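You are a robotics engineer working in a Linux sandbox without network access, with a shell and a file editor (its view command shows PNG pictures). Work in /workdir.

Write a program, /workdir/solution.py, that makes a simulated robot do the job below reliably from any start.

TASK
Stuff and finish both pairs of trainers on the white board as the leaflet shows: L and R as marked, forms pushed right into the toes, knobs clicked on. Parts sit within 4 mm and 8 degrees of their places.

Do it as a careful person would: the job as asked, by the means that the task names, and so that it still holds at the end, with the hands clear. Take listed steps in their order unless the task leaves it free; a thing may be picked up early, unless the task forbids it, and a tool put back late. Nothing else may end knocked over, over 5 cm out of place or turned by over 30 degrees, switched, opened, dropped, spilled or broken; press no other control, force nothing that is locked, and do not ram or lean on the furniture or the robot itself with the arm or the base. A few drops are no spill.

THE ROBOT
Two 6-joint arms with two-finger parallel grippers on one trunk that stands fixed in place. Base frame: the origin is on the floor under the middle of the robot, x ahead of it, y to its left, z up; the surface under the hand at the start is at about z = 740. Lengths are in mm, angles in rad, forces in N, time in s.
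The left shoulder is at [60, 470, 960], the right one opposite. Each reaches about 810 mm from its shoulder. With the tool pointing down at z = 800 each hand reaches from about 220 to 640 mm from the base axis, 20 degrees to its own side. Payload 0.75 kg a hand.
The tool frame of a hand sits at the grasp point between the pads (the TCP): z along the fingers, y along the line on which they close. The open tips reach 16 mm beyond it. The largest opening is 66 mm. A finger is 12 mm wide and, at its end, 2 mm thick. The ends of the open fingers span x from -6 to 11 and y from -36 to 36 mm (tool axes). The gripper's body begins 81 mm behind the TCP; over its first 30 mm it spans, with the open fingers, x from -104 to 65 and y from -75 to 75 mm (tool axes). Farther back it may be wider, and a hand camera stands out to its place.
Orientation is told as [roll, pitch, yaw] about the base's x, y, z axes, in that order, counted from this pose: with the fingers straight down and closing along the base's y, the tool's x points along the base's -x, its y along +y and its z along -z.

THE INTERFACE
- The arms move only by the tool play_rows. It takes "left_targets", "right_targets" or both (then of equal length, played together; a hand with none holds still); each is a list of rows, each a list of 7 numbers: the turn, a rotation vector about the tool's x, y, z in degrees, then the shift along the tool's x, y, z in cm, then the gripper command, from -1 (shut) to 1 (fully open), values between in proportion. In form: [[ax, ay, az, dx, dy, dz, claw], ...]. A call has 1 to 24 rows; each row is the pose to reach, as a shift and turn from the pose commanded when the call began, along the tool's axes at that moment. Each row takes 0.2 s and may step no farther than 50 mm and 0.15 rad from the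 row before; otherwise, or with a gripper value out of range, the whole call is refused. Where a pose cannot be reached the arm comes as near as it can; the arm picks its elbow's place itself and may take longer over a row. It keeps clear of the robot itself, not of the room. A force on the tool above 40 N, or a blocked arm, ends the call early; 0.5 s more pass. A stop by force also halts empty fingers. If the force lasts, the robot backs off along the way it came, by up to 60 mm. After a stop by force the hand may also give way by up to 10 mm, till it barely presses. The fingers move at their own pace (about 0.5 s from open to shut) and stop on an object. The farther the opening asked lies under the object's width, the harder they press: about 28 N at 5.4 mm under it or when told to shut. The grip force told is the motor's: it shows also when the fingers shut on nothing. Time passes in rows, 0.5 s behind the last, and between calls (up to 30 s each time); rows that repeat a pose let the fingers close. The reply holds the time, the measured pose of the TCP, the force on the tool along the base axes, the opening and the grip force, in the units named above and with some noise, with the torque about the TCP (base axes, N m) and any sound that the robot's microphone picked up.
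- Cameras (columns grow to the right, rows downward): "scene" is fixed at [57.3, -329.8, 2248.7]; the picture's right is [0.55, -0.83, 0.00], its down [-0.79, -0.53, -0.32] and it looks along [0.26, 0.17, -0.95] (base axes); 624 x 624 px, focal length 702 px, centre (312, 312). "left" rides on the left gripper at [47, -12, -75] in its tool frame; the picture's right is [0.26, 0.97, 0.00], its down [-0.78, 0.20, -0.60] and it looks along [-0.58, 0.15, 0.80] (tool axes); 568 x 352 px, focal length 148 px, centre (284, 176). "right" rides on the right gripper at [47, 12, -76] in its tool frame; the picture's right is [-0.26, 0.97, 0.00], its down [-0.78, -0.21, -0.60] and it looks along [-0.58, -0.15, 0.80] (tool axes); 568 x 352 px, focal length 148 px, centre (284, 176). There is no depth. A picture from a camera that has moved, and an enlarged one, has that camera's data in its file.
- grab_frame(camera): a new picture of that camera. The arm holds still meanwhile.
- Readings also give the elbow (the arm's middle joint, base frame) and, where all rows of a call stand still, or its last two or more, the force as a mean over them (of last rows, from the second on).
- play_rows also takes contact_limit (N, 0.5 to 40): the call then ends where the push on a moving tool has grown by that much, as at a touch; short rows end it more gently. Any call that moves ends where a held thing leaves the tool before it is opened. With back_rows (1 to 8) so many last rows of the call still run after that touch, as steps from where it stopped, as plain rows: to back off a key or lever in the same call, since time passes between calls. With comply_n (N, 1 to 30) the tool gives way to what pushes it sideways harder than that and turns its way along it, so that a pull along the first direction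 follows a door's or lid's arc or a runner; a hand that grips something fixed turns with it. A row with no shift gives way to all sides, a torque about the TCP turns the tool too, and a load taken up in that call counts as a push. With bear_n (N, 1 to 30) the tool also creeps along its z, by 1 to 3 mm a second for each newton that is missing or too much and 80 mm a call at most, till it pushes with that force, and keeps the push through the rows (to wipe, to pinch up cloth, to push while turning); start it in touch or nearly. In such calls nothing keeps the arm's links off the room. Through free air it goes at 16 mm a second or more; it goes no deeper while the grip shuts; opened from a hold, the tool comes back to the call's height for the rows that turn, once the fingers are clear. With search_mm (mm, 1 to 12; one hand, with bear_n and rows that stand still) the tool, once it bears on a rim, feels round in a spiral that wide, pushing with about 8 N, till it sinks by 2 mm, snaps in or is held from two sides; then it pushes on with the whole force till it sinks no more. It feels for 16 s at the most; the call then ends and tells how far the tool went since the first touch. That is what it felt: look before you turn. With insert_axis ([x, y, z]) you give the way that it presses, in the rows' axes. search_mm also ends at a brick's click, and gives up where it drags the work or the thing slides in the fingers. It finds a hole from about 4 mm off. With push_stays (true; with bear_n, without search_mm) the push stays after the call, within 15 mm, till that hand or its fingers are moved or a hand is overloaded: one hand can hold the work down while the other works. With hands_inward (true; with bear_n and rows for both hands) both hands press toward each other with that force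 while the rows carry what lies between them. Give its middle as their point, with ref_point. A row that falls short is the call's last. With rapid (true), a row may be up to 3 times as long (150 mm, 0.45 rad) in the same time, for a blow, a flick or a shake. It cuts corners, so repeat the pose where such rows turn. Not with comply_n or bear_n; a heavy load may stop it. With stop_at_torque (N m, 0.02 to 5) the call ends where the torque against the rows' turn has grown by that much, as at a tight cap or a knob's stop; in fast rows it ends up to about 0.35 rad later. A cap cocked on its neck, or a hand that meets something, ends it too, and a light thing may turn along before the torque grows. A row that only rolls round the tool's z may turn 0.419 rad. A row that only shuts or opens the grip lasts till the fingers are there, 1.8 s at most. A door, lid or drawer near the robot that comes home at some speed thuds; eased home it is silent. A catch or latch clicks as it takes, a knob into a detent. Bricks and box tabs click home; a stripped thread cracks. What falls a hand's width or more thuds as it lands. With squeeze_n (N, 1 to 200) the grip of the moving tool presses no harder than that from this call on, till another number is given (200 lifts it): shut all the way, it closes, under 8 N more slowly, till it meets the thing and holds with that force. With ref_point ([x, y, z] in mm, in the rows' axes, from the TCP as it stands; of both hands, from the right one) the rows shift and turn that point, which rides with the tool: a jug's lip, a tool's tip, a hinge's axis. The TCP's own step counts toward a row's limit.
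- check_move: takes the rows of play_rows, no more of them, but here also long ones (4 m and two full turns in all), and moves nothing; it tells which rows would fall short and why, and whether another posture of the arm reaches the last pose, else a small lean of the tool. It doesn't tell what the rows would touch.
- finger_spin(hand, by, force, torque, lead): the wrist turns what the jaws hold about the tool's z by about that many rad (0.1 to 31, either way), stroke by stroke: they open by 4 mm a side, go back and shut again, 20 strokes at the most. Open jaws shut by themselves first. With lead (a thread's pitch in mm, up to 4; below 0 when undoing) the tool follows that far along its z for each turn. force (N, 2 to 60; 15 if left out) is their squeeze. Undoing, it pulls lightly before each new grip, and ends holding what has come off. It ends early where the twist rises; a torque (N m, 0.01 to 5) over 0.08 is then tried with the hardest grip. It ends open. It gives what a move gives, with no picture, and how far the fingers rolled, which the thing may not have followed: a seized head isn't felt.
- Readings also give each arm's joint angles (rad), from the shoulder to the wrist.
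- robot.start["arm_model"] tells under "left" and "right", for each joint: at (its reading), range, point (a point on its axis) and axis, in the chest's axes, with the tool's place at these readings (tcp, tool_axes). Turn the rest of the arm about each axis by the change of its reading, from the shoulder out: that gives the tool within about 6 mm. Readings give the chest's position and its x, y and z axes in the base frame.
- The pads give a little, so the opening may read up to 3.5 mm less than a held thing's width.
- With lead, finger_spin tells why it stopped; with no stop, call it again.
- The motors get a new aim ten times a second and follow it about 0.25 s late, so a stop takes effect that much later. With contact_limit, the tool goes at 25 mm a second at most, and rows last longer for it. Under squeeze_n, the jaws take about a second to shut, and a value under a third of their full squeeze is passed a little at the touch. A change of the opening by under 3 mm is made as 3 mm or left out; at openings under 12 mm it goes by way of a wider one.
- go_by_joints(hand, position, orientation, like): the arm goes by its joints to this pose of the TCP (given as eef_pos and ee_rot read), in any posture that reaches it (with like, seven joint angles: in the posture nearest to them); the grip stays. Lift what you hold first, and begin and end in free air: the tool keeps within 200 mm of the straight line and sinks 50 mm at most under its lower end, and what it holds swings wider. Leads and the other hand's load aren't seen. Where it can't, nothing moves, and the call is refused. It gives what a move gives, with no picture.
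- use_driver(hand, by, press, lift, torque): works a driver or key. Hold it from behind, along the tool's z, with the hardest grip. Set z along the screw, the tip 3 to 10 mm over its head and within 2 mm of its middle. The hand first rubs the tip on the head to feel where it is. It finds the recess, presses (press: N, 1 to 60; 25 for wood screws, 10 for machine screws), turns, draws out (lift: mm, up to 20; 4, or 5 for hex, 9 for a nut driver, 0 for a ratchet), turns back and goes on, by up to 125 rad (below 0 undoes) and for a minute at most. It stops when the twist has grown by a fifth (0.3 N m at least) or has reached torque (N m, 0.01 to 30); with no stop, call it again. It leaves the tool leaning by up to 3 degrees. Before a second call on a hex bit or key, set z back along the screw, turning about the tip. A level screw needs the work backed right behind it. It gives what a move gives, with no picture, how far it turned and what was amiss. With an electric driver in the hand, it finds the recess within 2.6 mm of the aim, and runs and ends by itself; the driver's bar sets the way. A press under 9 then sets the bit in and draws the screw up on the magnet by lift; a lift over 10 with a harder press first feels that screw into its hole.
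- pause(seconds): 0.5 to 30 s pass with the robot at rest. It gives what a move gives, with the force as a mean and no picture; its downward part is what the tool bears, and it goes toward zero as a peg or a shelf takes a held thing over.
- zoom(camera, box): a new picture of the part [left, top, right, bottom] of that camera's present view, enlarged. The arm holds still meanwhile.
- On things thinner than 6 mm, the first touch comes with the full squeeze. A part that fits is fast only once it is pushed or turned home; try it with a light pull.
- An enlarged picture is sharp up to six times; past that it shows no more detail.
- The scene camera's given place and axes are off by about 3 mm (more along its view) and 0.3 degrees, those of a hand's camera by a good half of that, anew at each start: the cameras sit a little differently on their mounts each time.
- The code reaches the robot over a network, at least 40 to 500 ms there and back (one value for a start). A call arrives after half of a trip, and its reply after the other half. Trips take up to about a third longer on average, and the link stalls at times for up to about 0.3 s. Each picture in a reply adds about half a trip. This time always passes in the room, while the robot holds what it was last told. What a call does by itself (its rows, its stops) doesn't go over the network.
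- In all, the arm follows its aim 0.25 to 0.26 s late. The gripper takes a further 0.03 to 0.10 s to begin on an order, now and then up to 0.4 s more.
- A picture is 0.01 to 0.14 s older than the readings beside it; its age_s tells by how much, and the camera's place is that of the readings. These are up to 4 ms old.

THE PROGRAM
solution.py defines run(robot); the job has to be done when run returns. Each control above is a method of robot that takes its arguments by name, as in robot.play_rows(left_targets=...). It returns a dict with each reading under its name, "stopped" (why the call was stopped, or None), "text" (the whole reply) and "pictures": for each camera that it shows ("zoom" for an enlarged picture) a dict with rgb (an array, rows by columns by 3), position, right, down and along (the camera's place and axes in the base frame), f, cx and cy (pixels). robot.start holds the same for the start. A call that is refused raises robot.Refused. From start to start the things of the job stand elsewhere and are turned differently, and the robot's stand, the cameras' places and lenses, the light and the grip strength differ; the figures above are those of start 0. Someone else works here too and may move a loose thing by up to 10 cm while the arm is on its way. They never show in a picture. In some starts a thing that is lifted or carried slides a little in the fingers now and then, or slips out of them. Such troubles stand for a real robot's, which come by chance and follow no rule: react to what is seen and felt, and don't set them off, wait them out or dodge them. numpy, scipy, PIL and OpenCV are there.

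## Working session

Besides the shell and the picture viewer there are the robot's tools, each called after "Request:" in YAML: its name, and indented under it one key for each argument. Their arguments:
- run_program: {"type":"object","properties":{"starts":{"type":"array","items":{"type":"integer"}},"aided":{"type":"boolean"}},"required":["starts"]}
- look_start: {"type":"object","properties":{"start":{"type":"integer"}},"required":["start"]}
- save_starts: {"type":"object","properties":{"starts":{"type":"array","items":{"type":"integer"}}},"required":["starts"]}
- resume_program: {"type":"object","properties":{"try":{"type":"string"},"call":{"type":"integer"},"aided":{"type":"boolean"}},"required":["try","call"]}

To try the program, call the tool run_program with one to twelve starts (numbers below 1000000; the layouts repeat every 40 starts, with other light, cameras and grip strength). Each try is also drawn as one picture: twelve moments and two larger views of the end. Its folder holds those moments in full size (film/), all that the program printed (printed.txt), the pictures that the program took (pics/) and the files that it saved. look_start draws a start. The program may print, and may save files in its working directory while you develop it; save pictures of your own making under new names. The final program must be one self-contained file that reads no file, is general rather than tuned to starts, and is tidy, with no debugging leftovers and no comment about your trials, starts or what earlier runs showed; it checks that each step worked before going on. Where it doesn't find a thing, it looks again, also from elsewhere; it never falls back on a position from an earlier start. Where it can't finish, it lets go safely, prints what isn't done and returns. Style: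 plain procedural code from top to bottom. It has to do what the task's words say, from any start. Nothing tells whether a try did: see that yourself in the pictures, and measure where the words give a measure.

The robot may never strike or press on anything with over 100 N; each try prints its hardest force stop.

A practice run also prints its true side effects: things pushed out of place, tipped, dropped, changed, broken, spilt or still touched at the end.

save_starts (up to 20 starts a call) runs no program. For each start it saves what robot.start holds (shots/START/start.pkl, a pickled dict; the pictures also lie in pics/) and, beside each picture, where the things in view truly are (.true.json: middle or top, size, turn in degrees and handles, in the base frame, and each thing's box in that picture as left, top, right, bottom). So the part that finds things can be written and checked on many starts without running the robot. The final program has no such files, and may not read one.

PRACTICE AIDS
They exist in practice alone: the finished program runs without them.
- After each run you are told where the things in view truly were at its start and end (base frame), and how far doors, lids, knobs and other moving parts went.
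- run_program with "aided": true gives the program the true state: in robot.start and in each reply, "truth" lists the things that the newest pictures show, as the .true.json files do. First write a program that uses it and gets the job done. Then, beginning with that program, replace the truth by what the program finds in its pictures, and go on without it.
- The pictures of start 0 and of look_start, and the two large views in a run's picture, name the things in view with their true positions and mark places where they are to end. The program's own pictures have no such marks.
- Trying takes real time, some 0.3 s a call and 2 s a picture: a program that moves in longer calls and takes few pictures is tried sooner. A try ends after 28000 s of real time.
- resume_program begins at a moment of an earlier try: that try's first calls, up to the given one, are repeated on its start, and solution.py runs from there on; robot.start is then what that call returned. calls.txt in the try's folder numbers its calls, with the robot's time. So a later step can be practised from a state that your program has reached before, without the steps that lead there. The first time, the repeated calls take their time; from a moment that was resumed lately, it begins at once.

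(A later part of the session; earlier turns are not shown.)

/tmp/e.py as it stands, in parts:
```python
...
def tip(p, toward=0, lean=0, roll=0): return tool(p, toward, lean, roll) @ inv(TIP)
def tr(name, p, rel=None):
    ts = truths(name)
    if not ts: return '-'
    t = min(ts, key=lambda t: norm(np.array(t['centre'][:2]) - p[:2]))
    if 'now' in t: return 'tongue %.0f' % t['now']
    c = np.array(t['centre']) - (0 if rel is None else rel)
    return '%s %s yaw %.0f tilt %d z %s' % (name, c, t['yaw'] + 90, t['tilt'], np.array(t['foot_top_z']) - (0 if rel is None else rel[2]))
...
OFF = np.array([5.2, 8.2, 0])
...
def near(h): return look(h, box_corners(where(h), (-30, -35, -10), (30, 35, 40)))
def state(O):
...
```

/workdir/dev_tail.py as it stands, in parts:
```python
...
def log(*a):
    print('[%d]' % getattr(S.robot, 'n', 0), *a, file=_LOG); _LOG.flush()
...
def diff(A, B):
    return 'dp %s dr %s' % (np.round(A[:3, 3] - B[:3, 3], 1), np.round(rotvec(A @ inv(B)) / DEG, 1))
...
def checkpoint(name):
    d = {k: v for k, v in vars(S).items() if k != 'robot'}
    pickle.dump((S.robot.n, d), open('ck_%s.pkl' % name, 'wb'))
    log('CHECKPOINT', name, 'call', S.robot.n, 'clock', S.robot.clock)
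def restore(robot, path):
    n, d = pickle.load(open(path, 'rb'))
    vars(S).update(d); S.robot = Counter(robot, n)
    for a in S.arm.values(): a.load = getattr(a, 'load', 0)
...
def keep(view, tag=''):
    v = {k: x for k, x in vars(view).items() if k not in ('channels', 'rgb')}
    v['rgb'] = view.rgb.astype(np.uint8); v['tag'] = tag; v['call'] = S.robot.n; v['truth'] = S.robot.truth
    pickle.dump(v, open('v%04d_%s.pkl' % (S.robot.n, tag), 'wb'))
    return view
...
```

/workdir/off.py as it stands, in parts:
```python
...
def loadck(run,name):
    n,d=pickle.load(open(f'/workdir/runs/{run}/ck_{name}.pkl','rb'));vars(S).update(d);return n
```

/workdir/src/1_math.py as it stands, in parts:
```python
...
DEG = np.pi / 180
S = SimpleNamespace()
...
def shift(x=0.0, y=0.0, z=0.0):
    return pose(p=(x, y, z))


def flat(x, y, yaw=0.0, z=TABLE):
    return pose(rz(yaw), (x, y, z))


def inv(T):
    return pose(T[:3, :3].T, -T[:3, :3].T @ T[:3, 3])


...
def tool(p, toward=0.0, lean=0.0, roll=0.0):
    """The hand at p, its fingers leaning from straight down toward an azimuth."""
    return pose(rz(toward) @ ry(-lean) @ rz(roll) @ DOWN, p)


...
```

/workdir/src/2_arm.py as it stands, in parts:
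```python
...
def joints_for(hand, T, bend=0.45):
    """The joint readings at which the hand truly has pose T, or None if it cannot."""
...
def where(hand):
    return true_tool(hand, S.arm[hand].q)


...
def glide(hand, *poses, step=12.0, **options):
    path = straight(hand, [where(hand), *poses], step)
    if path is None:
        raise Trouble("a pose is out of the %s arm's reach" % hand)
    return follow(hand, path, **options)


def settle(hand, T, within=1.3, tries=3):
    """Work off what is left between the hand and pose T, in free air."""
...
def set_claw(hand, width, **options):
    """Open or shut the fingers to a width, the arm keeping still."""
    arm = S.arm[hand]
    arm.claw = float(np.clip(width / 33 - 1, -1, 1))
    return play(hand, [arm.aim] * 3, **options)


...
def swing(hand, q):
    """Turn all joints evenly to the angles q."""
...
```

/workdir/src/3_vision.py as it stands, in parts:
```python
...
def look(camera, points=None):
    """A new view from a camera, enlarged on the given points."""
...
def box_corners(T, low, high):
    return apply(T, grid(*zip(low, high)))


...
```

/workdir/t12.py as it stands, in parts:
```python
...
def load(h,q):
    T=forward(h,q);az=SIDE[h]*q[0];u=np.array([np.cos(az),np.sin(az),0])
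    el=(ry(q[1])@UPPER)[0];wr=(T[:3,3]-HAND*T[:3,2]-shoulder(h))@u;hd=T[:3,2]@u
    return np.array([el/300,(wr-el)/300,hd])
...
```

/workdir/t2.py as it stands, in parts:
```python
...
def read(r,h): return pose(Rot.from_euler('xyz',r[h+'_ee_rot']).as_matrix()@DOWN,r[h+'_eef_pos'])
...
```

```bash
cd /workdir && cat dev_tail.py exp/common.py build.sh x.sh off.py last.py util.py exp/e1.py exp/e3.py exp/e9.py exp/e14.py exp/e15.py
```

```text
# ================================================================ DEV ONLY
import pickle, time, traceback, os, glob
np.set_printoptions(precision=2, suppress=True, linewidth=180)
_LOG = open('log.txt', 'w')
def log(*a):
    print('[%d]' % getattr(S.robot, 'n', 0), *a, file=_LOG); _LOG.flush()
def show(T):
    return '(%.1f %.1f %.1f | %s)' % (*T[:3, 3], np.round(Rotation.from_matrix(T[:3, :3]).as_euler('xyz', degrees=True), 1))
def diff(A, B):
    return 'dp %s dr %s' % (np.round(A[:3, 3] - B[:3, 3], 1), np.round(rotvec(A @ inv(B)) / DEG, 1))
class Counter:
    def __init__(self, robot, n=0):
        self.r, self.n, self.start, self.Refused, self.truth, self.clock = robot, n, robot.start, robot.Refused, robot.start.get('truth'), 0
    def __getattr__(self, name):
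        f = getattr(self.r, name)
        def call(**k):
            self.n += 1
            out = f(**k)
            if out.get('truth'): self.truth = out['truth']
            self.clock = out.get('clock', self.clock); self.last = out
            return out
        return call
def checkpoint(name):
    d = {k: v for k, v in vars(S).items() if k != 'robot'}
    pickle.dump((S.robot.n, d), open('ck_%s.pkl' % name, 'wb'))
    log('CHECKPOINT', name, 'call', S.robot.n, 'clock', S.robot.clock)
def restore(robot, path):
    n, d = pickle.load(open(path, 'rb'))
    vars(S).update(d); S.robot = Counter(robot, n)
    for a in S.arm.values(): a.load = getattr(a, 'load', 0)
KEPT = []
def keep(view, tag=''):
    v = {k: x for k, x in vars(view).items() if k not in ('channels', 'rgb')}
    v['rgb'] = view.rgb.astype(np.uint8); v['tag'] = tag; v['call'] = S.robot.n; v['truth'] = S.robot.truth
    pickle.dump(v, open('v%04d_%s.pkl' % (S.robot.n, tag), 'wb'))
    return view
def true_pose(t):
    return flat(*t['centre'][:2], (t['yaw'] + 90) * DEG, t['foot_top_z'][0])
def truths(name):
    return [t for t in S.robot.truth if t['name'].endswith(name)]
def run(robot):
    try:
        experiment(robot)
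    except BaseException:
        print(traceback.format_exc(), file=_LOG); _LOG.flush()
        print(traceback.format_exc()[-300:])

TIP = shift(4, 0, 16)
def tip(p, toward=0, lean=0, roll=0): return tool(p, toward, lean, roll) @ inv(TIP)
def tr(name, p, rel=None):
    ts = truths(name)
    if not ts: return '-'
    t = min(ts, key=lambda t: norm(np.array(t['centre'][:2]) - p[:2]))
    if 'now' in t: return 'tongue %.0f' % t['now']
    c = np.array(t['centre']) - (0 if rel is None else rel)
    return '%s %s yaw %.0f tilt %d z %s' % (name, c, t['yaw'] + 90, t['tilt'], np.array(t['foot_top_z']) - (0 if rel is None else rel[2]))
def snap(p, tag, r=130):
    keep(look('scene', box_corners(shift(*p), (-r, -r, -40), (r, r, 40))), tag)
OFF = np.array([5.2, 8.2, 0])
def form_pose(p, sign=1):
    t = min(truths('form'), key=lambda t: norm(np.array(t['centre'][:2]) - p[:2]))
    return pose(rz((t['yaw'] + 90) * DEG) @ ry(sign * t['tilt'] * DEG), np.array(t['centre']) + OFF) @ shift(z=-16)
def near(h): return look(h, box_corners(where(h), (-30, -35, -10), (30, 35, 40)))
def state(O):
    t = truths('form'); s = truths('trainer')
    out = ''
    if t:
        t = min(t, key=lambda t: norm(np.array(t['centre'][:2]) - O[:2])); c = np.array(t['centre']) - O
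        th = t['tilt'] * DEG
        out += 'form c %s yaw %.0f tilt %d  origin (%.0f,%.0f) z %s' % (c, wrap((t['yaw'] + 90) * DEG) / DEG, t['tilt'], c[0] - 16 * np.sin(th), c[2] - 16 * np.cos(th), np.array(t['foot_top_z']) - O[2])
    if s:
        s = min(s, key=lambda t: norm(np.array(t['centre'][:2]) - O[:2]))
        out += ' | shoe %s yaw %.0f tilt %d' % (np.array(s['centre']) - O - [0, 0, 47], wrap((s['yaw'] + 90) * DEG) / DEG, s['tilt'])
    return out + ' | ' + tr('tongue', O)
#!/bin/bash
# ./build.sh exp/NAME.py -> solution.py (development build);  ./build.sh -> final build
cd /workdir
if [ -n "$1" ]; then cat src/*.py dev_tail.py "$1" > solution.py; else cat src/*.py > solution.py; fi
python3 -m py_compile solution.py && wc -l solution.py
#!/bin/bash
# ./x.sh NAME : development build of exp/common.py + exp/NAME.py
cd /workdir; cat exp/common.py exp/$1.py > /tmp/e.py; ./build.sh /tmp/e.py
"offline helper: loads the real code"
import pickle,glob,json,sys
import util
for f in sorted(glob.glob('/workdir/src/*.py')): exec(compile(open(f).read(),f,'exec'))
np.set_printoptions(precision=2,suppress=True,linewidth=200)
def getview(path):
    d=pickle.load(open(path,'rb'))
    v=make_view(dict(rgb=d['rgb'],f=d['f'],cx=d['centre'][0]+.5,cy=d['centre'][1]+.5),d['place'])
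    for k,x in d.items():
        if k!='rgb': setattr(v,k,x)
    return v
def views(run,tag='*'): return [getview(p) for p in sorted(glob.glob(f'/workdir/runs/{run}/v*_{tag}.pkl'))]
def img(v,g=0.7,mask=False):
    im=(255*(v.rgb/255)**g).astype(np.uint8)
    if mask: im[~v.free]=im[~v.free]//2+np.array([90,0,0],np.uint8)
    return im
def draw(im,v,P,col=(255,255,0),r=0,k=1):
    uv,d=pixels(v,np.asarray(P)[...,:3].reshape(-1,3))
    for (a,b),z in zip(uv,d):
        if z>5 and abs(a)<3000 and abs(b)<3000: cv2.circle(im,(int(round((a+.5)*k-.5)),int(round((b+.5)*k-.5))),r,col,-1)
    return im
def show(T):
    return '(%.1f %.1f %.1f | %s)' % (*T[:3, 3], np.round(Rotation.from_matrix(T[:3, :3]).as_euler('xyz', degrees=True), 1))
def true_pose(t):
    return flat(*t['centre'][:2], (t['yaw'] + 90) * DEG, t['foot_top_z'][0])
def loadck(run,name):
    n,d=pickle.load(open(f'/workdir/runs/{run}/ck_{name}.pkl','rb'));vars(S).update(d);return n
"python3 last.py [tagglob] [cols] [scale] [run]: sheet of kept views of the newest run + its log"
exec(open('/workdir/off.py').read())
a=sys.argv[1:]+[None]*4
run=a[3] or sorted(glob.glob('/workdir/runs/*'))[-1].split('/')[-1]
print(run);print(open(f'/workdir/runs/{run}/log.txt').read()[-5000:])
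V=views(run,a[0] or '*');ims=[]
for v in V:
    im=img(v,.6)
    if im.shape[0]>400: im=cv2.resize(im,(568,568),interpolation=cv2.INTER_AREA)[108:460]
    ims.append(cv2.putText(im.copy(),f'{v.call} {v.tag}',(4,16),0,.55,(255,255,0),1))
if ims: util.sheet(ims,'/workdir/w/a.png',int(a[1] or 3),float(a[2] or .8))
import json, numpy as np, cv2
from PIL import Image
def load(path):
    path=path[:-4] if path.endswith('.png') else path
    c=json.load(open(path+'.json'))
    c={k:(np.array(v,float) if isinstance(v,list) else v) for k,v in c.items()}
    c['rgb']=np.array(Image.open(path+'.png').convert('RGB'))
    return c
def proj(c,P):
    P=np.asarray(P,float); d=P-c['position']
    z=d@c['along']
    return np.stack([c['cx']+c['f']*(d@c['right'])/z, c['cy']+c['f']*(d@c['down'])/z],-1)
def ray(c,uv):
    uv=np.asarray(uv,float)
    return c['along']+((uv[...,0:1]-c['cx'])/c['f'])*c['right']+((uv[...,1:2]-c['cy'])/c['f'])*c['down']
def onz(c,uv,z):
    d=ray(c,uv); t=(z-c['position'][2])/d[...,2:3]
    return c['position']+t*d
def ortho(c,x0,x1,y0,y1,z,res=1.0):
    xs=np.arange(x1,x0,-res); ys=np.arange(y1,y0,-res)
    X,Y=np.meshgrid(xs,ys,indexing='ij')
    uv=proj(c,np.stack([X,Y,np.full_like(X,z)],-1)).astype(np.float32)-0.5
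    return cv2.remap(c['rgb'],uv[...,0],uv[...,1],cv2.INTER_CUBIC)
def save(im,p): Image.fromarray(np.ascontiguousarray(im)).save(p)
import glob
def sheet(paths,out,n=2,scale=1.0,gamma=1.0):
    ims=[np.array(Image.open(p).convert('RGB')) if isinstance(p,str) else p for p in paths]
    if scale!=1: ims=[cv2.resize(i,None,fx=scale,fy=scale,interpolation=cv2.INTER_AREA if scale<1 else cv2.INTER_CUBIC) for i in ims]
    H=max(i.shape[0] for i in ims);W=max(i.shape[1] for i in ims)
    m=(len(ims)+n-1)//n
    o=np.zeros((H*m,W*n,3),np.uint8)
    for k,i in enumerate(ims): o[k//n*H:k//n*H+i.shape[0],k%n*W:k%n*W+i.shape[1]]=i
    if gamma!=1: o=(255*(o/255.)**gamma).astype(np.uint8)
    save(o,out)
def mosaic(cs,x0,x1,y0,y1,z,res):
    xs=np.arange(x1,x0,-res); ys=np.arange(y1,y0,-res)
    X,Y=np.meshgrid(xs,ys,indexing='ij'); out=np.zeros(X.shape+(3,),np.uint8); best=np.zeros(X.shape)
    for c in cs:
        uv=proj(c,np.stack([X,Y,np.full_like(X,z)],-1)).astype(np.float32)-0.5
        H,W=c['rgb'].shape[:2]
        m=np.minimum(np.minimum(uv[...,0],W-uv[...,0]),np.minimum(uv[...,1],H-uv[...,1]))
        im=cv2.remap(c['rgb'],uv[...,0],uv[...,1],cv2.INTER_CUBIC); k=m>best; out[k]=im[k]; best[k]=m[k]
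    return out
def grid(im,x1,y1,res,step=20,col=(255,255,0)):
    im=im.copy();H,W=im.shape[:2]
    for x in np.arange(np.floor(x1/step)*step,x1-H*res,-step):
        r=min(H-1,int(round((x1-x)/res))); im[r,::4]=col; cv2.putText(im,'%g'%x,(0,r-2),0,0.38,col,1)
    for y in np.arange(np.floor(y1/step)*step,y1-W*res,-step):
        r=min(W-1,int(round((y1-y)/res))); im[::4,r]=col; cv2.putText(im,'%g'%y,(r+1,10),0,0.38,col,1)
    return im
def experiment(robot):
    start_arms(Counter(robot)); start_cameras()
    for h in SIDE: jump(h, park_angles(h))
    log('board', find_board(), show(S.board))
    keep(look('scene'), 'whole')
    global sight_board
    sb = sight_board
    def sight_board(h, v, span):
        keep(v, 'cal')
        t = time.process_time(); ok = sb(h, v, span)
        log(h, ok, diff(S.arm[h].sightings[-1][1], v.place) if ok else '', '%.1fs' % (time.process_time() - t), S.arm[h].q)
        return ok
    for h in SIDE:
        log(h, calibrate(h)); e = S.arm[h].errors
        log(e[:6] / DEG, e[6:9] / DEG, e[9:12], e[12:15] / DEG, e[15:])
        swing(h, park_angles(h))
    checkpoint('cal')
    rng = np.random.default_rng(0)
    for h in SIDE:
        mid = apply(S.board, [-120, -120 * SIDE[h], 170])
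        T = tool(mid, bearing(h, mid), 35 * DEG)
        swing(h, joints_for(h, T))
        for i in range(8):
            G = nudge(np.r_[rng.normal(0, .08, 3), rng.normal(0, 25 if i < 4 else 4, 3)], mid) @ T if i < 4 else shift(*rng.normal(0, 4, 3)) @ G
            glide(h, G); a = diff(where(h), G); n = S.robot.n
            settle(h, G); log(h, a, '->', S.robot.n - n, diff(where(h), G), S.arm[h].force)
        log(S.arm[h].lead * 1000)
        if h == 'left':
            p = np.array([330, 230, 1000.])
            for k, (to, lean, roll) in enumerate(((0, 70, 0), (0, 70, 90), (0, 70, -90), (0, 70, 160), (-70, 70, 0), (-70, 70, 90), (-70, 70, -90), (0, 0, 0), (0, 0, 90))):
                q = joints_for(h, tool(p, to * DEG, lean * DEG, roll * DEG))
                if q is None: log('no', k); continue
                swing(h, q); G = where(h)
                v = look('scene', box_corners(G, (-90, -70, -190), (70, 70, 20))); v.hand = G; keep(v, 'grip')
                v = look('scene', box_corners(G, (-25, -45, -70), (25, 45, 20))); v.hand = G; keep(v, 'fing')
        swing(h, park_angles(h))
    log(S.robot.clock)
TIP = shift(4, 0, 16)
def tip(p, toward=0, lean=0, roll=0): return tool(p, toward, lean, roll) @ inv(TIP)
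SH = np.vstack([circle([41.4, .6, 77.6], 5.86, 20, -1, RED), moved(pose(ry(.23), [79.6, -1.1, 53.9]), circle([0, 0, 0], 10.1, 24, -1))])
def tr(name, p):
    t = min(truths(name), key=lambda t: norm(np.array(t['centre'][:2]) - p[:2]))
    return {k: t[k] for k in t if k in ('centre', 'yaw', 'tilt', 'foot_top_z', 'now')}
def snap(p, tag, r=130):
    keep(look('scene', box_corners(shift(*p), (-r, -r, -40), (r, r, 40))), tag)
def experiment(robot):
    restore(robot, '/workdir/runs/007_start0/ck_cal.pkl')
    h = 'left'; arm = S.arm[h]
    F = flat(522.3, 240.4, 6.5 * DEG)
    to, lean = -20 * DEG, 35 * DEG
    post = apply(F, [41.4, .6, 66.5])
    G = tip(post + 5 * np.array([np.cos(to), np.sin(to), 0]), to, lean)
    arm.claw = 40 / 33 - 1
    swing(h, joints_for(h, shift(z=110) @ G))
    glide(h, shift(z=25) @ G); settle(h, shift(z=25) @ G)
    keep(look(h), 'above')
    glide(h, G, step=6); settle(h, G, 1.2, 2); log(diff(where(h), G))
    set_claw(h, 0); log('width', arm.width, S.robot.last['text'][-200:])
    held = inv(where(h)) @ F
    keep(look(h), 'held'); log(tr('trainer', post))
    log(glide(h, shift(z=70) @ G, step=8)); log(diff(where(h), shift(z=70) @ G), arm.width, arm.force)
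    keep(look(h), 'lift'); log(tr('trainer', post))
    B = S.board @ flat(2, 150, 0, FLOOR)
    P = B @ inv(held)
    log(glide(h, shift(z=60) @ P)); settle(h, shift(z=60) @ P); log(arm.lead * 1000)
    keep(look(h), 'over'); log(tr('trainer', B[:3, 3])); snap(B[:3, 3] + [0, 0, 80], 'over')
    log(glide(h, P, step=6)); log(diff(where(h), P), arm.force)
    keep(look(h), 'down'); log(tr('trainer', B[:3, 3]))
    set_claw(h, 36)
    glide(h, shift(-20, 0, 100) @ P)
    keep(look(h), 'done'); log(tr('trainer', B[:3, 3]))
    swing(h, joints_for(h, tool([340, 290, 930], -0.6, 0.3)))
    snap(B[:3, 3] + [0, 0, 30], 'done')
    checkpoint('shoe')
def experiment(robot):
    restore(robot, '/workdir/runs/009_start0/ck_shoe.pkl')
    h = 'left'; arm = S.arm[h]
    F = flat(350.5, 273.6, -88.2 * DEG)
    B = S.board @ flat(2, 149.5, 0, 8); O = np.array([489, 114, 748.])
    G = F @ tip([5, 0, 7], 0, 40 * DEG)
    arm.claw = 1
    swing(h, joints_for(h, shift(z=110) @ G))
    glide(h, shift(z=35) @ G)
    glide(h, G, step=6); settle(h, G); log(diff(where(h), G))
    set_claw(h, 0, squeeze_n=200)
    keep(near(h), 'shut'); log(tr('form', F[:3, 3]), arm.width)
    glide(h, shift(z=130) @ G)
    held = inv(G) @ F
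    def at(x, z, th): return B @ pose(ry(th * DEG), [x, 0, z]) @ inv(held)
    swing(h, joints_for(h, at(-68, 160, 45)))
    glide(h, at(-68, 125, 45))
    keep(near(h), 'over'); new = inv(where(h)) @ form_pose(O); log('moved in hand', show(inv(held) @ new))
    checkpoint('over')
    for s in ((-68, 92, 45), (-58, 78, 45), (-45, 72, 40), (-35, 70, 35), (-25, 70, 35), (-15, 70, 35)):
        st = glide(h, at(*s), step=4)
        keep(near(h), 'in'); log(s, st, diff(where(h), at(*s)), arm.width, '\n   ', state(O))
        if st or norm(where(h)[:3, 3] - at(*s)[:3, 3]) > 6: break
    checkpoint('in')
    set_claw(h, 66)
    keep(near(h), 'open'); log(state(O))
    glide(h, shift(z=70) @ where(h), step=6)
    keep(near(h), 'out'); log(state(O))
    checkpoint('out')
def experiment(robot):
    restore(robot, '/workdir/runs/016_start0/ck_out.pkl')
    h = 'left'; arm = S.arm[h]
    B = S.board @ flat(4, 149, 0, 8); O = np.array([491, 113, 748.])
    def at(x, z, L=0, y=0, roll=0): return B @ tip([x, y, z], 0, L * DEG, roll * DEG)
    def tp(): return apply(inv(B), apply(where(h), [4, 0, 16]))
    set_claw(h, 0)
    glide(h, at(-68, 90))
    for i in range(6):
        glide(h, at(-68, 58), at(-68, 41), step=4); p = tp(); near(h); log('down', p, state(O))
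        if p[2] < 45: break
        glide(h, at(-58, 41, 0, 4), at(-34, 41, 0, 6), step=3); p = tp(); near(h); log('  drag', p, state(O))
        glide(h, at(-38, 60))
    checkpoint('behind')
    for s in ((-60, 38, 5), (-45, 32, 15), (-33, 27, 20), (-28, 30, 20), (-22, 42, 20), (-14, 42, 22), (-8, 42, 24), (-3, 42, 24), (2, 42, 24), (7, 42, 24)):
        st = glide(h, at(*s), step=3)
        keep(near(h), 'in'); log(s, st, tp(), state(O))
        if st or norm(where(h)[:3, 3] - at(*s)[:3, 3]) > 9: break
    glide(h, at(-35, 45, 20), at(-45, 110, 15), step=6)
    keep(near(h), 'out'); log(state(O))
def experiment(robot):
    restore(robot, '/workdir/runs/023_start0/ck_behind.pkl')
    h = 'left'; arm = S.arm[h]
    B = S.board @ flat(9, 146.5, 0, 8); O = np.array([496, 110.5, 748.])
    def at(x, z, L=0, y=0, roll=180): return B @ tip([x, y, z], 0, L * DEG, roll * DEG)
    def tp(): return apply(inv(B), apply(where(h), [4, 0, 16]))
    glide(h, at(-72, 46, 0, 0, 0), at(-42, 46, 10, 0, 0), step=4); glide(h, at(-48, 50, 10, 0, 0), at(-50, 130, 15, 0, 0))
    swing(h, joints_for(h, at(-50, 130, 15)))
    glide(h, at(-47, 80, 10), at(-45, 24, 10), step=8)
    checkpoint('low')
    def arc(u, over):
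        a = u * 28 * DEG; L = 22 + 16 * u
        E = np.array([22 - 45.5 * np.cos(a) + over, 64 + 45.5 * np.sin(a)])
        l = L * DEG; s, f = 37.5, 17
        return (E[0] + s * np.sin(l) - f * np.cos(l), E[1] - s * np.cos(l) - f * np.sin(l), L)
    for s in ((-32, 23, 21), arc(0, 1.5), arc(.25, 1.5), arc(.5, 1.5), arc(.75, 1.5), arc(1, 1.5), arc(1, 4), arc(1, 7)):
        st = glide(h, at(*s), step=3)
        keep(near(h), 'in'); log(np.array(s), st, tp(), state(O))
        if st or norm(where(h)[:3, 3] - at(*s)[:3, 3]) > 8: break
    glide(h, at(-35, 48, 22), at(-45, 110, 15), step=6)
    keep(near(h), 'out'); log(state(O))
```

View /workdir/start0/pics/000_scene.png

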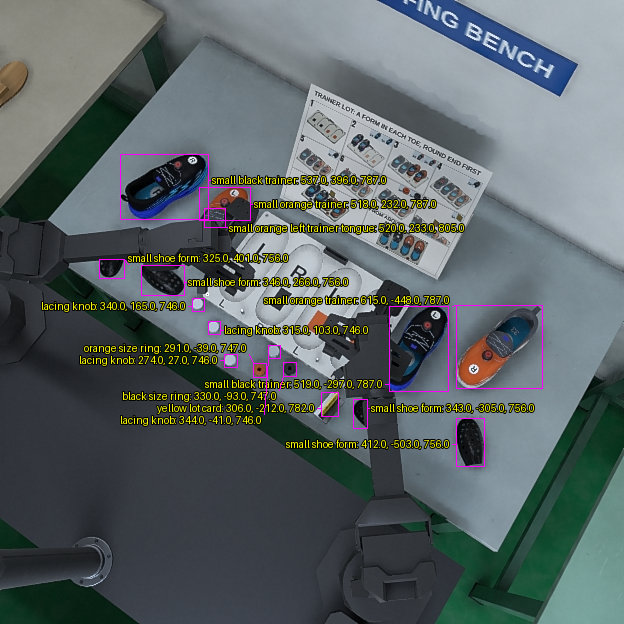

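```bash
cd /workdir && ls runs | tail -50; ls w | head -80; ls pics | head; python3 -c "
import pickle,json
b=pickle.load(open('w/boards.pkl','rb'))
for k,v in b.items(): print(k,v.round(0))
print(open('shots/0/pics/000_scene.true.json').read()[:2500])
"
```

```text
002_start0
003_start0
004_start16
004_start4
005_start6
006_start4
006_start9
007_start0
007_start12
007_start4
007_start7
008_start0
009_start0
010_start0
011_start0
011_start1
011_start8
012_start0
013_start0
014_start0
015_start0
016_start0
017_start0
018_start0
019_start0
020_start0
021_start0
022_start0
023_start0
024_start0
025_start0
026_start0
027_start0
028_start0
029_start0
030_start0
031_start0
F0.pkl
a.png
all0.png
all1.png
b.png
boards.pkl
fingers.pkl
fit4.png
fit9.png
fits.pkl
formhull.pkl
leaf2.png
leaf3.png
leaf4.png
leaf5.png
sc.pkl
shoeviews.pkl
shoeviews2.pkl
views.pkl
0 [492. -28.]
1 [436. -38.]
2 [484.  67.]
3 [584. -31.]
4 [484.  13.]
5 [538.  64.]
6 [584.  16.]
7 [397.  77.]
8 [477.  17.]
9 [488. -86.]
10 [483. 119.]
11 [438. -40.]
12 [583.  63.]
13 [540. 115.]
14 [589.  22.]
15 [544.  69.]
16 [589.  12.]
17 [536.  62.]
18 [585. -41.]
19 [485. 116.]
{"time_s": 0.0, "things": [{"name": "small black trainer", "centre": [519.0, -297.0, 787.0], "size": [81.0, 222.0, 94.0], "yaw": -91.0, "tilt": 0, "foot_top_z": [740.0, 834.0], "box": [389, 306, 448, 391]}, {"name": "small shoe form", "centre": [325.0, 401.0, 756.0], "size": [57.0, 102.0, 32.0], "yaw": 115.0, "tilt": 0, "foot_top_z": [740.0, 772.0], "box": [99, 259, 124, 278]}, {"name": "small black trainer", "centre": [537.0, 396.0, 787.0], "size": [81.0, 222.0, 94.0], "yaw": -108.0, "tilt": 0, "foot_top_z": [740.0, 834.0], "box": [120, 154, 208, 219]}, {"name": "small shoe form", "centre": [346.0, 266.0, 756.0], "size": [57.0, 102.0, 32.0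], "yaw": -178.0, "tilt": 0, "foot_top_z": [740.0, 772.0], "box": [141, 265, 184, 295]}, {"name": "small orange trainer", "centre": [518.0, 232.0, 787.0], "size": [81.0, 222.0, 94.0], "yaw": -83.0, "tilt": 0, "foot_top_z": [740.0, 834.0], "box": [199, 187, 250, 220]}, {"name": "small shoe form", "centre": [343.0, -305.0, 756.0], "size": [57.0, 102.0, 32.0], "yaw": -3.0, "tilt": 0, "foot_top_z": [740.0, 772.0], "box": [353, 399, 367, 428]}, {"name": "small orange trainer", "centre": [615.0, -448.0, 787.0], "size": [81.0, 222.0, 94.0], "yaw": 75.0, "tilt": 0, "foot_top_z": [740.0, 834.0], "box": [456, 305, 542, 388]}, {"name": "small shoe form", "centre": [412.0, -503.0, 756.0], "size": [57.0, 102.0, 32.0], "yaw": -51.0, "tilt": 0, "foot_top_z": [740.0, 772.0], "box": [456, 418, 484, 466]}, {"name": "black size ring", "centre": [330.0, -93.0, 747.0], "size": [27.0, 26.0, 14.0], "yaw": 17.0, "tilt": 0, "foot_top_z": [740.0, 754.0], "box": [283, 362, 296, 376]}, {"name": "orange size ring", "centre": [291.0, -39.0, 747.0], "size": [27.0, 26.0, 14.0], "yaw": -9.0, "tilt": 0, "foot_top_z": [740.0, 754.0], "box": [253, 363, 266, 377]}, {"name": "yellow lot card", "centre": [306.0, -212.0, 782.0], "size": [50.0, 3.0, 75.0], "yaw": -7.0, "tilt": 0, "foot_top_z": [745.0, 820.0], "box": [321, 392, 338, 416]}, {"name": "lacing knob", "centre": [340.0, 165.0, 746.0], "size": [27.0, 27.0, 12.0], "yaw": -17.0, "tilt": 0, "foot_top_z": [740.0, 751.0], "box": [192, 298, 204, 311]}, {"name": "lacing knob", "centre": [315.0, 103.0, 746.0], "size": [27.0, 27.0, 12.0], "yaw": -178.0, "tilt": 0, "foot_top_z": [740.0, 751.0], "box": [208, 321, 220, 334]}, {"name": "lacing knob", "centre": [274.0, 27.0, 746.0], "size": [27.0, 27.0, 12.0], "yaw": -160.0, "tilt": 0, "foot_top_z": [740.0, 751.0],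 "box": [224, 354, 237, 367]}, {"name": "lacing knob
```

View /workdir/w/leaf5.png

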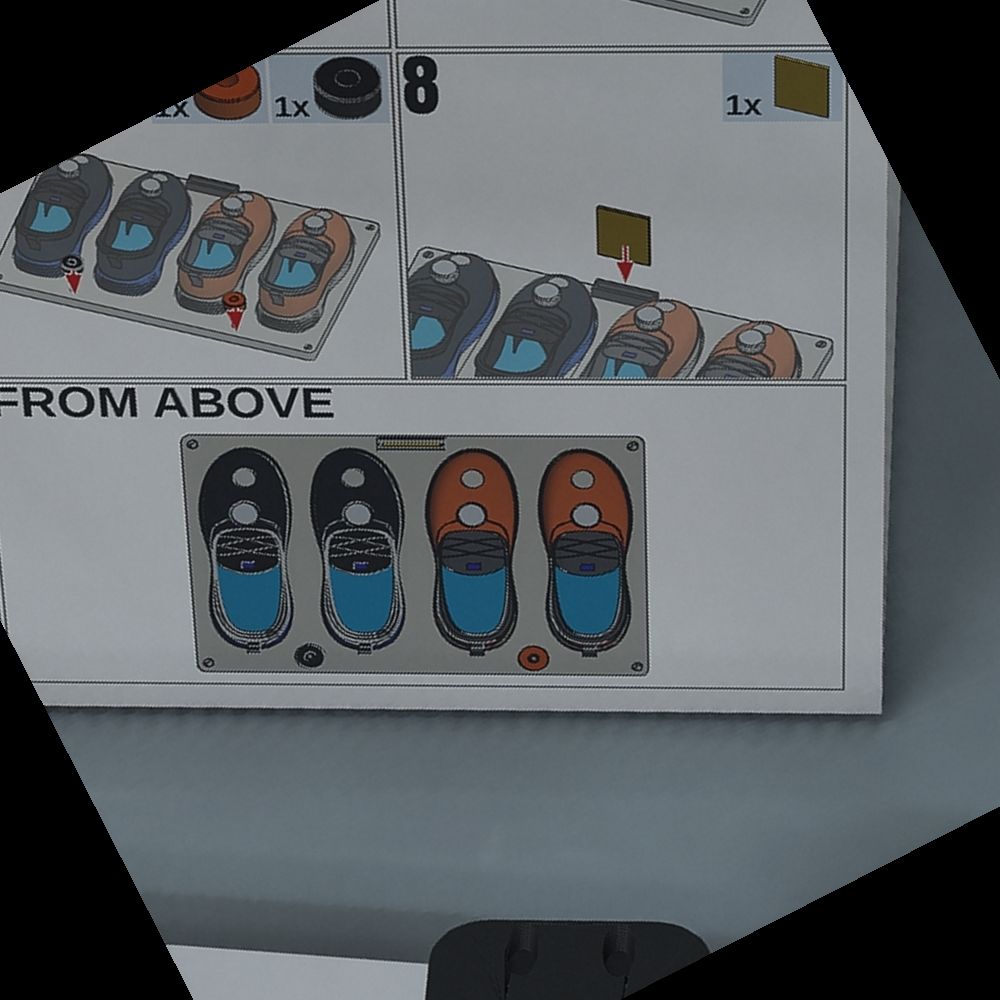

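View /workdir/w/leaf3.png

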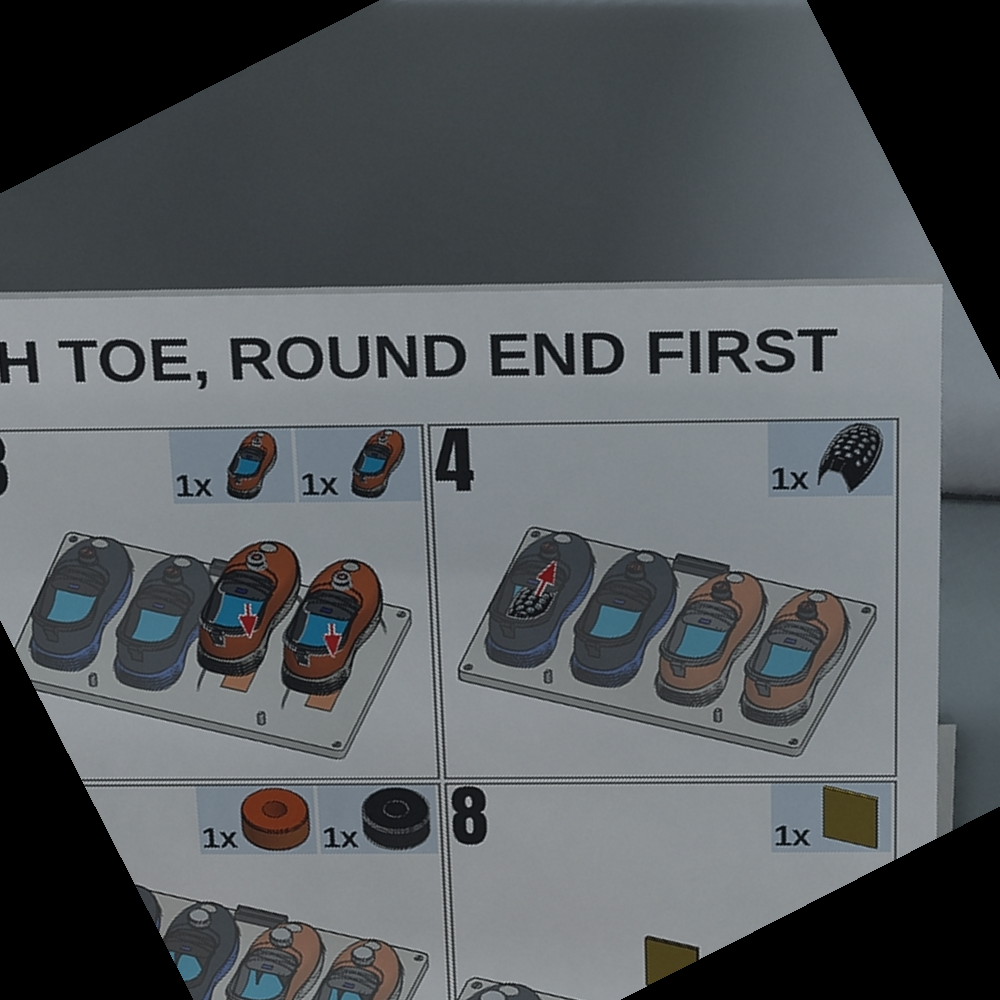

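View /workdir/w/all0.png

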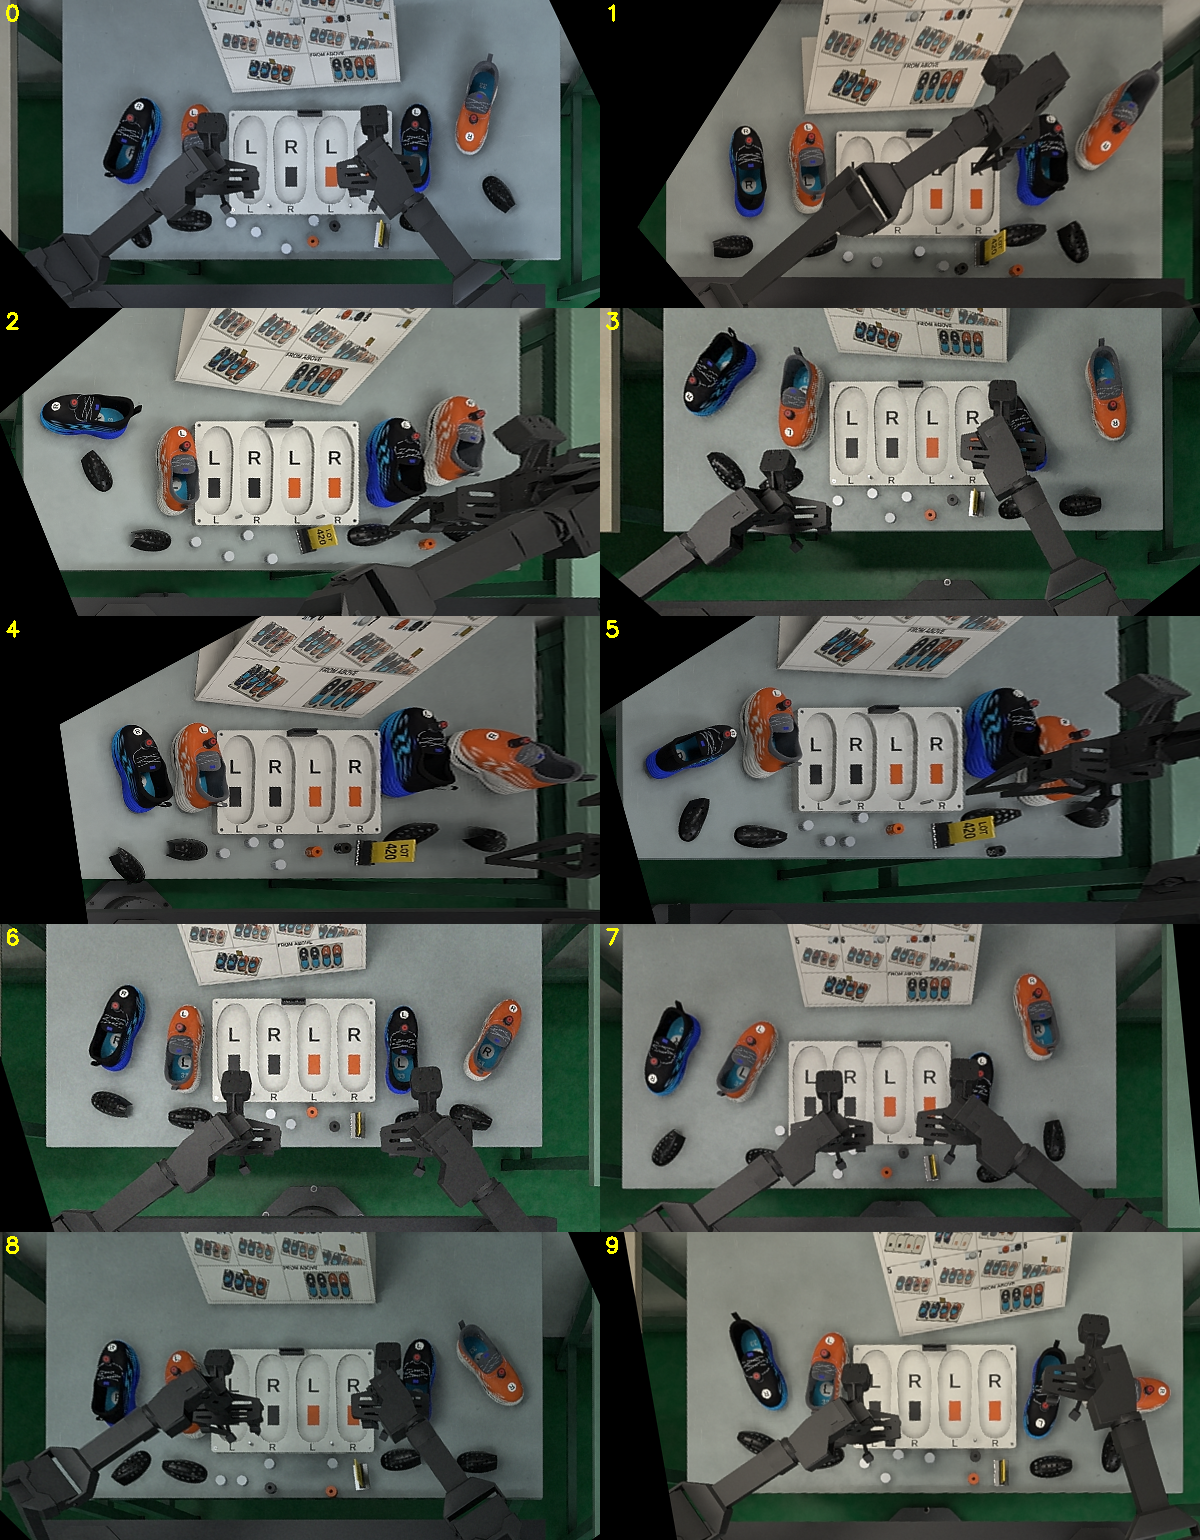

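```bash
cd /workdir && cat > exp/e19.py <<'EOF'
def sound(): 
    t = S.heard; S.heard = ''
    return [l for l in t.split('\n') if any(w in l.lower() for w in ('click', 'thud', 'sound', 'hear', 'crack'))]
def experiment(robot):
    restore(robot, '/workdir/runs/009_start0/ck_shoe.pkl')
    h = 'left'; arm = S.arm[h]
    B = S.board @ flat(2, 149.5, 0, 8); O = np.array([489, 114, 748.])
    K = flat(*(np.array([340, 165]) + OFF[:2]))
    to, lean = -40 * DEG, 35 * DEG
    G = K @ tip([4 * np.cos(to), 4 * np.sin(to), 3], to, lean)
    arm.claw = 45 / 33 - 1
    swing(h, joints_for(h, shift(z=110) @ G))
    keep(look(h, box_corners(K, (-30, -30, 0), (30, 30, 12))), 'knob')
    glide(h, shift(z=25) @ G); settle(h, shift(z=25) @ G)
    keep(near(h), 'above')
    glide(h, G, step=6); settle(h, G, 1.2, 2); log(diff(where(h), G))
    set_claw(h, 0); log('width', arm.width)
    held = inv(where(h)) @ K
    keep(near(h), 'held'); log(tr('knob', K[:3, 3]))
    glide(h, shift(z=130) @ G)
    keep(near(h), 'lift'); log(tr('knob', K[:3, 3]), arm.width)
    P = B @ shift(41.4, 0, 77.6) @ inv(held)
    glide(h, shift(z=40) @ P); glide(h, shift(z=12) @ P); settle(h, shift(z=12) @ P)
    keep(near(h), 'over'); log(tr('knob', O, O), state(O)); sound()
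    checkpoint('over')
    for dz in (3, 0, -3, -6, -10, -14, -18, -24, -30, -36):
        st = glide(h, shift(z=dz) @ P, step=3)
        txt = S.robot.last['text']
        keep(near(h), 'press'); log(dz, st, diff(where(h), P), arm.force, arm.width, sound(), '\n    ', tr('knob', O, O), state(O))
        if st: break
    log(txt)
    glide(h, shift(z=-6) @ P)
    set_claw(h, 45); glide(h, shift(z=50) @ P)
    keep(near(h), 'done'); log(tr('knob', O, O), state(O), sound())
    log([t for t in S.robot.truth if 'knob' in t['name']])
EOF
./x.sh e19
```

```text
739 solution.py
```

Request:
resume_program:
  try: "009_start0"
  call: 64
  aided: true

```text
start 0: the program ran to its end; ended at 111 s after 2 calls; force stops 0; side effects: none; picture: runs/032_start0/film.png
truly, at the start (base frame, mm): small black trainer middle [519.0, -297.0, 787.0], turned -91.0 degrees; small shoe form middle [325.0, 401.0, 756.0], turned 115.0 degrees; small black trainer middle [537.0, 396.0, 787.0], turned -108.0 degrees; small shoe form middle [346.0, 266.0, 756.0], turned -178.0 degrees; small orange trainer middle [518.0, 232.0, 787.0], turned -83.0 degrees; small shoe form middle [343.0, -305.0, 756.0], turned -3.0 degrees; small orange trainer middle [615.0, -448.0, 787.0], turned 75.0 degrees; small shoe form middle [412.0, -503.0, 756.0], turned -51.0 degrees; black size ring middle [330.0, -93.0, 747.0], turned 17.0 degrees; orange size ring middle [291.0, -39.0, 747.0], turned -9.0 degrees; yellow lot card middle [306.0, -212.0, 782.0], turned -7.0 degrees; lacing knob middle [340.0, 165.0, 746.0], turned -17.0 degrees; lacing knob middle [315.0, 103.0, 746.0], turned -178.0 degrees; lacing knob middle [274.0, 27.0, 746.0], turned -160.0 degrees; lacing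 knob middle [344.0, -41.0, 746.0], turned 88.0 degrees; small orange left trainer tongue middle [520.0, 233.0, 805.0], turned to 0.0 degrees (shut -40.0, open 75.0)
truly, at the end (base frame, mm): small black trainer middle [519.0, -297.0, 787.0], turned -91.0 degrees; small shoe form middle [325.0, 401.0, 756.0], turned 115.0 degrees; small black trainer middle [537.0, 396.0, 787.0], turned -108.0 degrees; small shoe form middle [346.0, 266.0, 756.0], turned -178.0 degrees; small orange trainer middle [489.0, 114.0, 795.0], turned -89.0 degrees; small shoe form middle [343.0, -305.0, 756.0], turned -3.0 degrees; small orange trainer middle [615.0, -448.0, 787.0], turned 75.0 degrees; small shoe form middle [412.0, -503.0, 756.0], turned -51.0 degrees; black size ring middle [330.0, -93.0, 747.0], turned 17.0 degrees; orange size ring middle [291.0, -39.0, 747.0], turned -9.0 degrees; yellow lot card middle [306.0, -212.0, 782.0], turned -7.0 degrees; lacing knob middle [340.0, 165.0, 746.0], turned -17.0 degrees; lacing knob middle [315.0, 103.0, 746.0], turned -178.0 degrees; lacing knob middle [274.0, 27.0, 746.0], turned -160.0 degrees; lacing knob middle [344.0, -41.0, 746.0], turned 88.0 degrees; small orange left trainer tongue middle [491.0, 114.0, 813.0], turned to 0.2 degrees (shut -40.0, open 75.0)
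truly, parts that move: small orange left trainer tongue turns from -40 (shut) to 75 (open) degrees: 0 at the start, 0 to 0.2 on the way, 0.2 at the end
^^
  File "solution.py", line 718, in experiment
    glide(h, shift(z=25) @ G); settle(h, shift(z=25) @ G)
    ~~~~~^^^^^^^^^^^^^^^^^^^^
  File "solution.py", line 263, in glide
    raise Trouble("a pose is out of the %s arm's reach" % hand)
<run_path>.Trouble: a pose is out of the left arm's reach
```

```bash
cd /workdir && python3 last.py '*' 4 0.6
```

```text
032_start0
Traceback (most recent call last):
  File "solution.py", line 673, in run
    experiment(robot)
    ~~~~~~~~~~^^^^^^^
  File "solution.py", line 718, in experiment
    glide(h, shift(z=25) @ G); settle(h, shift(z=25) @ G)
    ~~~~~^^^^^^^^^^^^^^^^^^^^
  File "solution.py", line 263, in glide
    raise Trouble("a pose is out of the %s arm's reach" % hand)
<run_path>.Trouble: a pose is out of the left arm's reach
```

```bash
cd /workdir && cat >> exp/common.py <<'EOF'
def sound():
    t = S.heard; S.heard = ''
    return [l[-80:] for l in t.split('\n') if any(w in l.lower() for w in ('click', 'thud', 'sound', 'hear', 'crack'))]
EOF
python3 - <<'EOF'
import re
s=open('/workdir/exp/e19.py').read()
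s=s[s.index('def experiment'):]
s=s.replace("to, lean = -40 * DEG, 35 * DEG","to, lean = 0 * DEG, 35 * DEG")
open('/workdir/exp/e19.py','w').write(s)
EOF
./x.sh e19; python3 - <<'EOF'
exec(open('/workdir/off.py').read())
loadck('009_start0','shoe')
for to in (-90,-60,-40,-20,0,20,40):
  print(to,[None if (q:=joints_for('left',tool([345,173,760],to*DEG,L*DEG))) is None else q[3:].round(2) for L in (15,25,35,45)])
print(S.robot.start['arm_model'] if hasattr(S,'robot') else '')
import pickle
d=pickle.load(open('/workdir/shots/0/start.pkl','rb'))
print([j['range'] for j in d['arm_model']['left']['joints']] if 'joints' in d['arm_model']['left'] else d['arm_model']['left'])
EOF
```

```text
739 solution.py
-90 [array([ 0.5 ,  0.47, -1.22]), array([ 1.01,  0.41, -1.76]), array([ 1.49,  0.49, -2.29]), array([ 1.77,  0.65, -2.64])]
-60 [array([ 0.27,  0.33, -0.45]), None, array([ 2.52,  0.26, -2.73]), None]
-40 [array([-0.03,  0.31,  0.23]), None, array([-2.67,  0.23,  2.89]), None]
-20 [array([-0.27,  0.38,  0.83]), array([-0.96,  0.25,  1.55]), array([-1.77,  0.34,  2.41]), array([-2.1 ,  0.56,  2.79])]
0 [array([-0.36,  0.49,  1.28]), array([-0.81,  0.45,  1.77]), array([-1.24,  0.53,  2.24]), array([-1.5 ,  0.68,  2.56])]
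20 [array([-0.35,  0.62,  1.62]), array([-0.66,  0.65,  1.96]), array([-0.9 ,  0.74,  2.24]), array([-1.07,  0.86,  2.44])]
40 [array([-0.31,  0.75,  1.92]), array([-0.51,  0.83,  2.14]), array([-0.67,  0.95,  2.31]), array([-0.79,  1.09,  2.43])]

{'at': [0.94667, 0.51103, 0.0, 0.90164, 0.00052, 1.74411, 0.94527], 'range': [[-3.05433, 3.05433], [-1.81514, 1.22173], [0.0, 0.0], [0.03491, 3.10669], [-3.05433, 3.05433], [-1.8326, 2.19911], [-3.05433, 3.05433]], 'point': [[60.0, 470.0, -48.1], [60.0, 470.0, 0.0], [60.0, 470.0, 0.0], [176.1, 308.8, 232.6], [291.5, 148.5, 264.1], [349.2, 68.4, 279.8], [348.2, 69.7, 175.1]], 'axis': [[0.0, 0.0, -1.0], [0.8115, 0.5844, 0.0], [0.0, 0.0, 0.0], [0.8115, 0.5844, 0.0], [-0.5771, 0.8013, -0.1575], [0.8115, 0.5843, -0.0006], [0.0093, -0.012, 0.9999]], 'slides': [False, False, False, False, False, False, False], 'tcp': [347.4, 70.8, 80.1], 'tool_axes': [[-1.0, 0.0006, 0.0085], [0.0007, 0.9999, 0.012], [-0.0085, 0.012, -0.9999]]}
```

Request:
resume_program:
  try: "009_start0"
  call: 64
  aided: true

```text
start 0: the program ran to its end; ended at 151 s after 40 calls; force stops 0; side effects: none; picture: runs/033_start0/film.png
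truly, at the start (base frame, mm): small black trainer middle [519.0, -297.0, 787.0], turned -91.0 degrees; small shoe form middle [325.0, 401.0, 756.0], turned 115.0 degrees; small black trainer middle [537.0, 396.0, 787.0], turned -108.0 degrees; small shoe form middle [346.0, 266.0, 756.0], turned -178.0 degrees; small orange trainer middle [518.0, 232.0, 787.0], turned -83.0 degrees; small shoe form middle [343.0, -305.0, 756.0], turned -3.0 degrees; small orange trainer middle [615.0, -448.0, 787.0], turned 75.0 degrees; small shoe form middle [412.0, -503.0, 756.0], turned -51.0 degrees; black size ring middle [330.0, -93.0, 747.0], turned 17.0 degrees; orange size ring middle [291.0, -39.0, 747.0], turned -9.0 degrees; yellow lot card middle [306.0, -212.0, 782.0], turned -7.0 degrees; lacing knob middle [340.0, 165.0, 746.0], turned -17.0 degrees; lacing knob middle [315.0, 103.0, 746.0], turned -178.0 degrees; lacing knob middle [274.0, 27.0, 746.0], turned -160.0 degrees; lacing knob middle [344.0, -41.0, 746.0], turned 88.0 degrees; small orange left trainer tongue middle [520.0, 233.0, 805.0], turned to 0.0 degrees (shut -40.0, open 75.0)
truly, at the end (base frame, mm): small black trainer middle [519.0, -297.0, 787.0], turned -91.0 degrees; small shoe form middle [325.0, 401.0, 756.0], turned 115.0 degrees; small black trainer middle [537.0, 396.0, 787.0], turned -108.0 degrees; small shoe form middle [346.0, 266.0, 756.0], turned -178.0 degrees; small orange trainer middle [488.0, 113.0, 795.0], turned -91.0 degrees; small shoe form middle [343.0, -305.0, 756.0], turned -3.0 degrees; small orange trainer middle [615.0, -448.0, 787.0], turned 75.0 degrees; small shoe form middle [412.0, -503.0, 756.0], turned -51.0 degrees; black size ring middle [330.0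, -93.0, 747.0], turned 17.0 degrees; orange size ring middle [291.0, -39.0, 747.0], turned -9.0 degrees; yellow lot card middle [306.0, -212.0, 782.0], turned -7.0 degrees; lacing knob middle [530.0, 113.0, 822.0], turned -16.0 degrees; lacing knob middle [315.0, 103.0, 746.0], turned -178.0 degrees; lacing knob middle [274.0, 27.0, 746.0], turned -160.0 degrees; lacing knob middle [344.0, -41.0, 746.0], turned 88.0 degrees; small orange left trainer tongue middle [491.0, 114.0, 813.0], turned to 0.4 degrees (shut -40.0, open 75.0)
truly, parts that move: small orange left trainer tongue turns from -40 (shut) to 75 (open) degrees: 0 at the start, 0 to 0.4 on the way, 0.4 at the end
```

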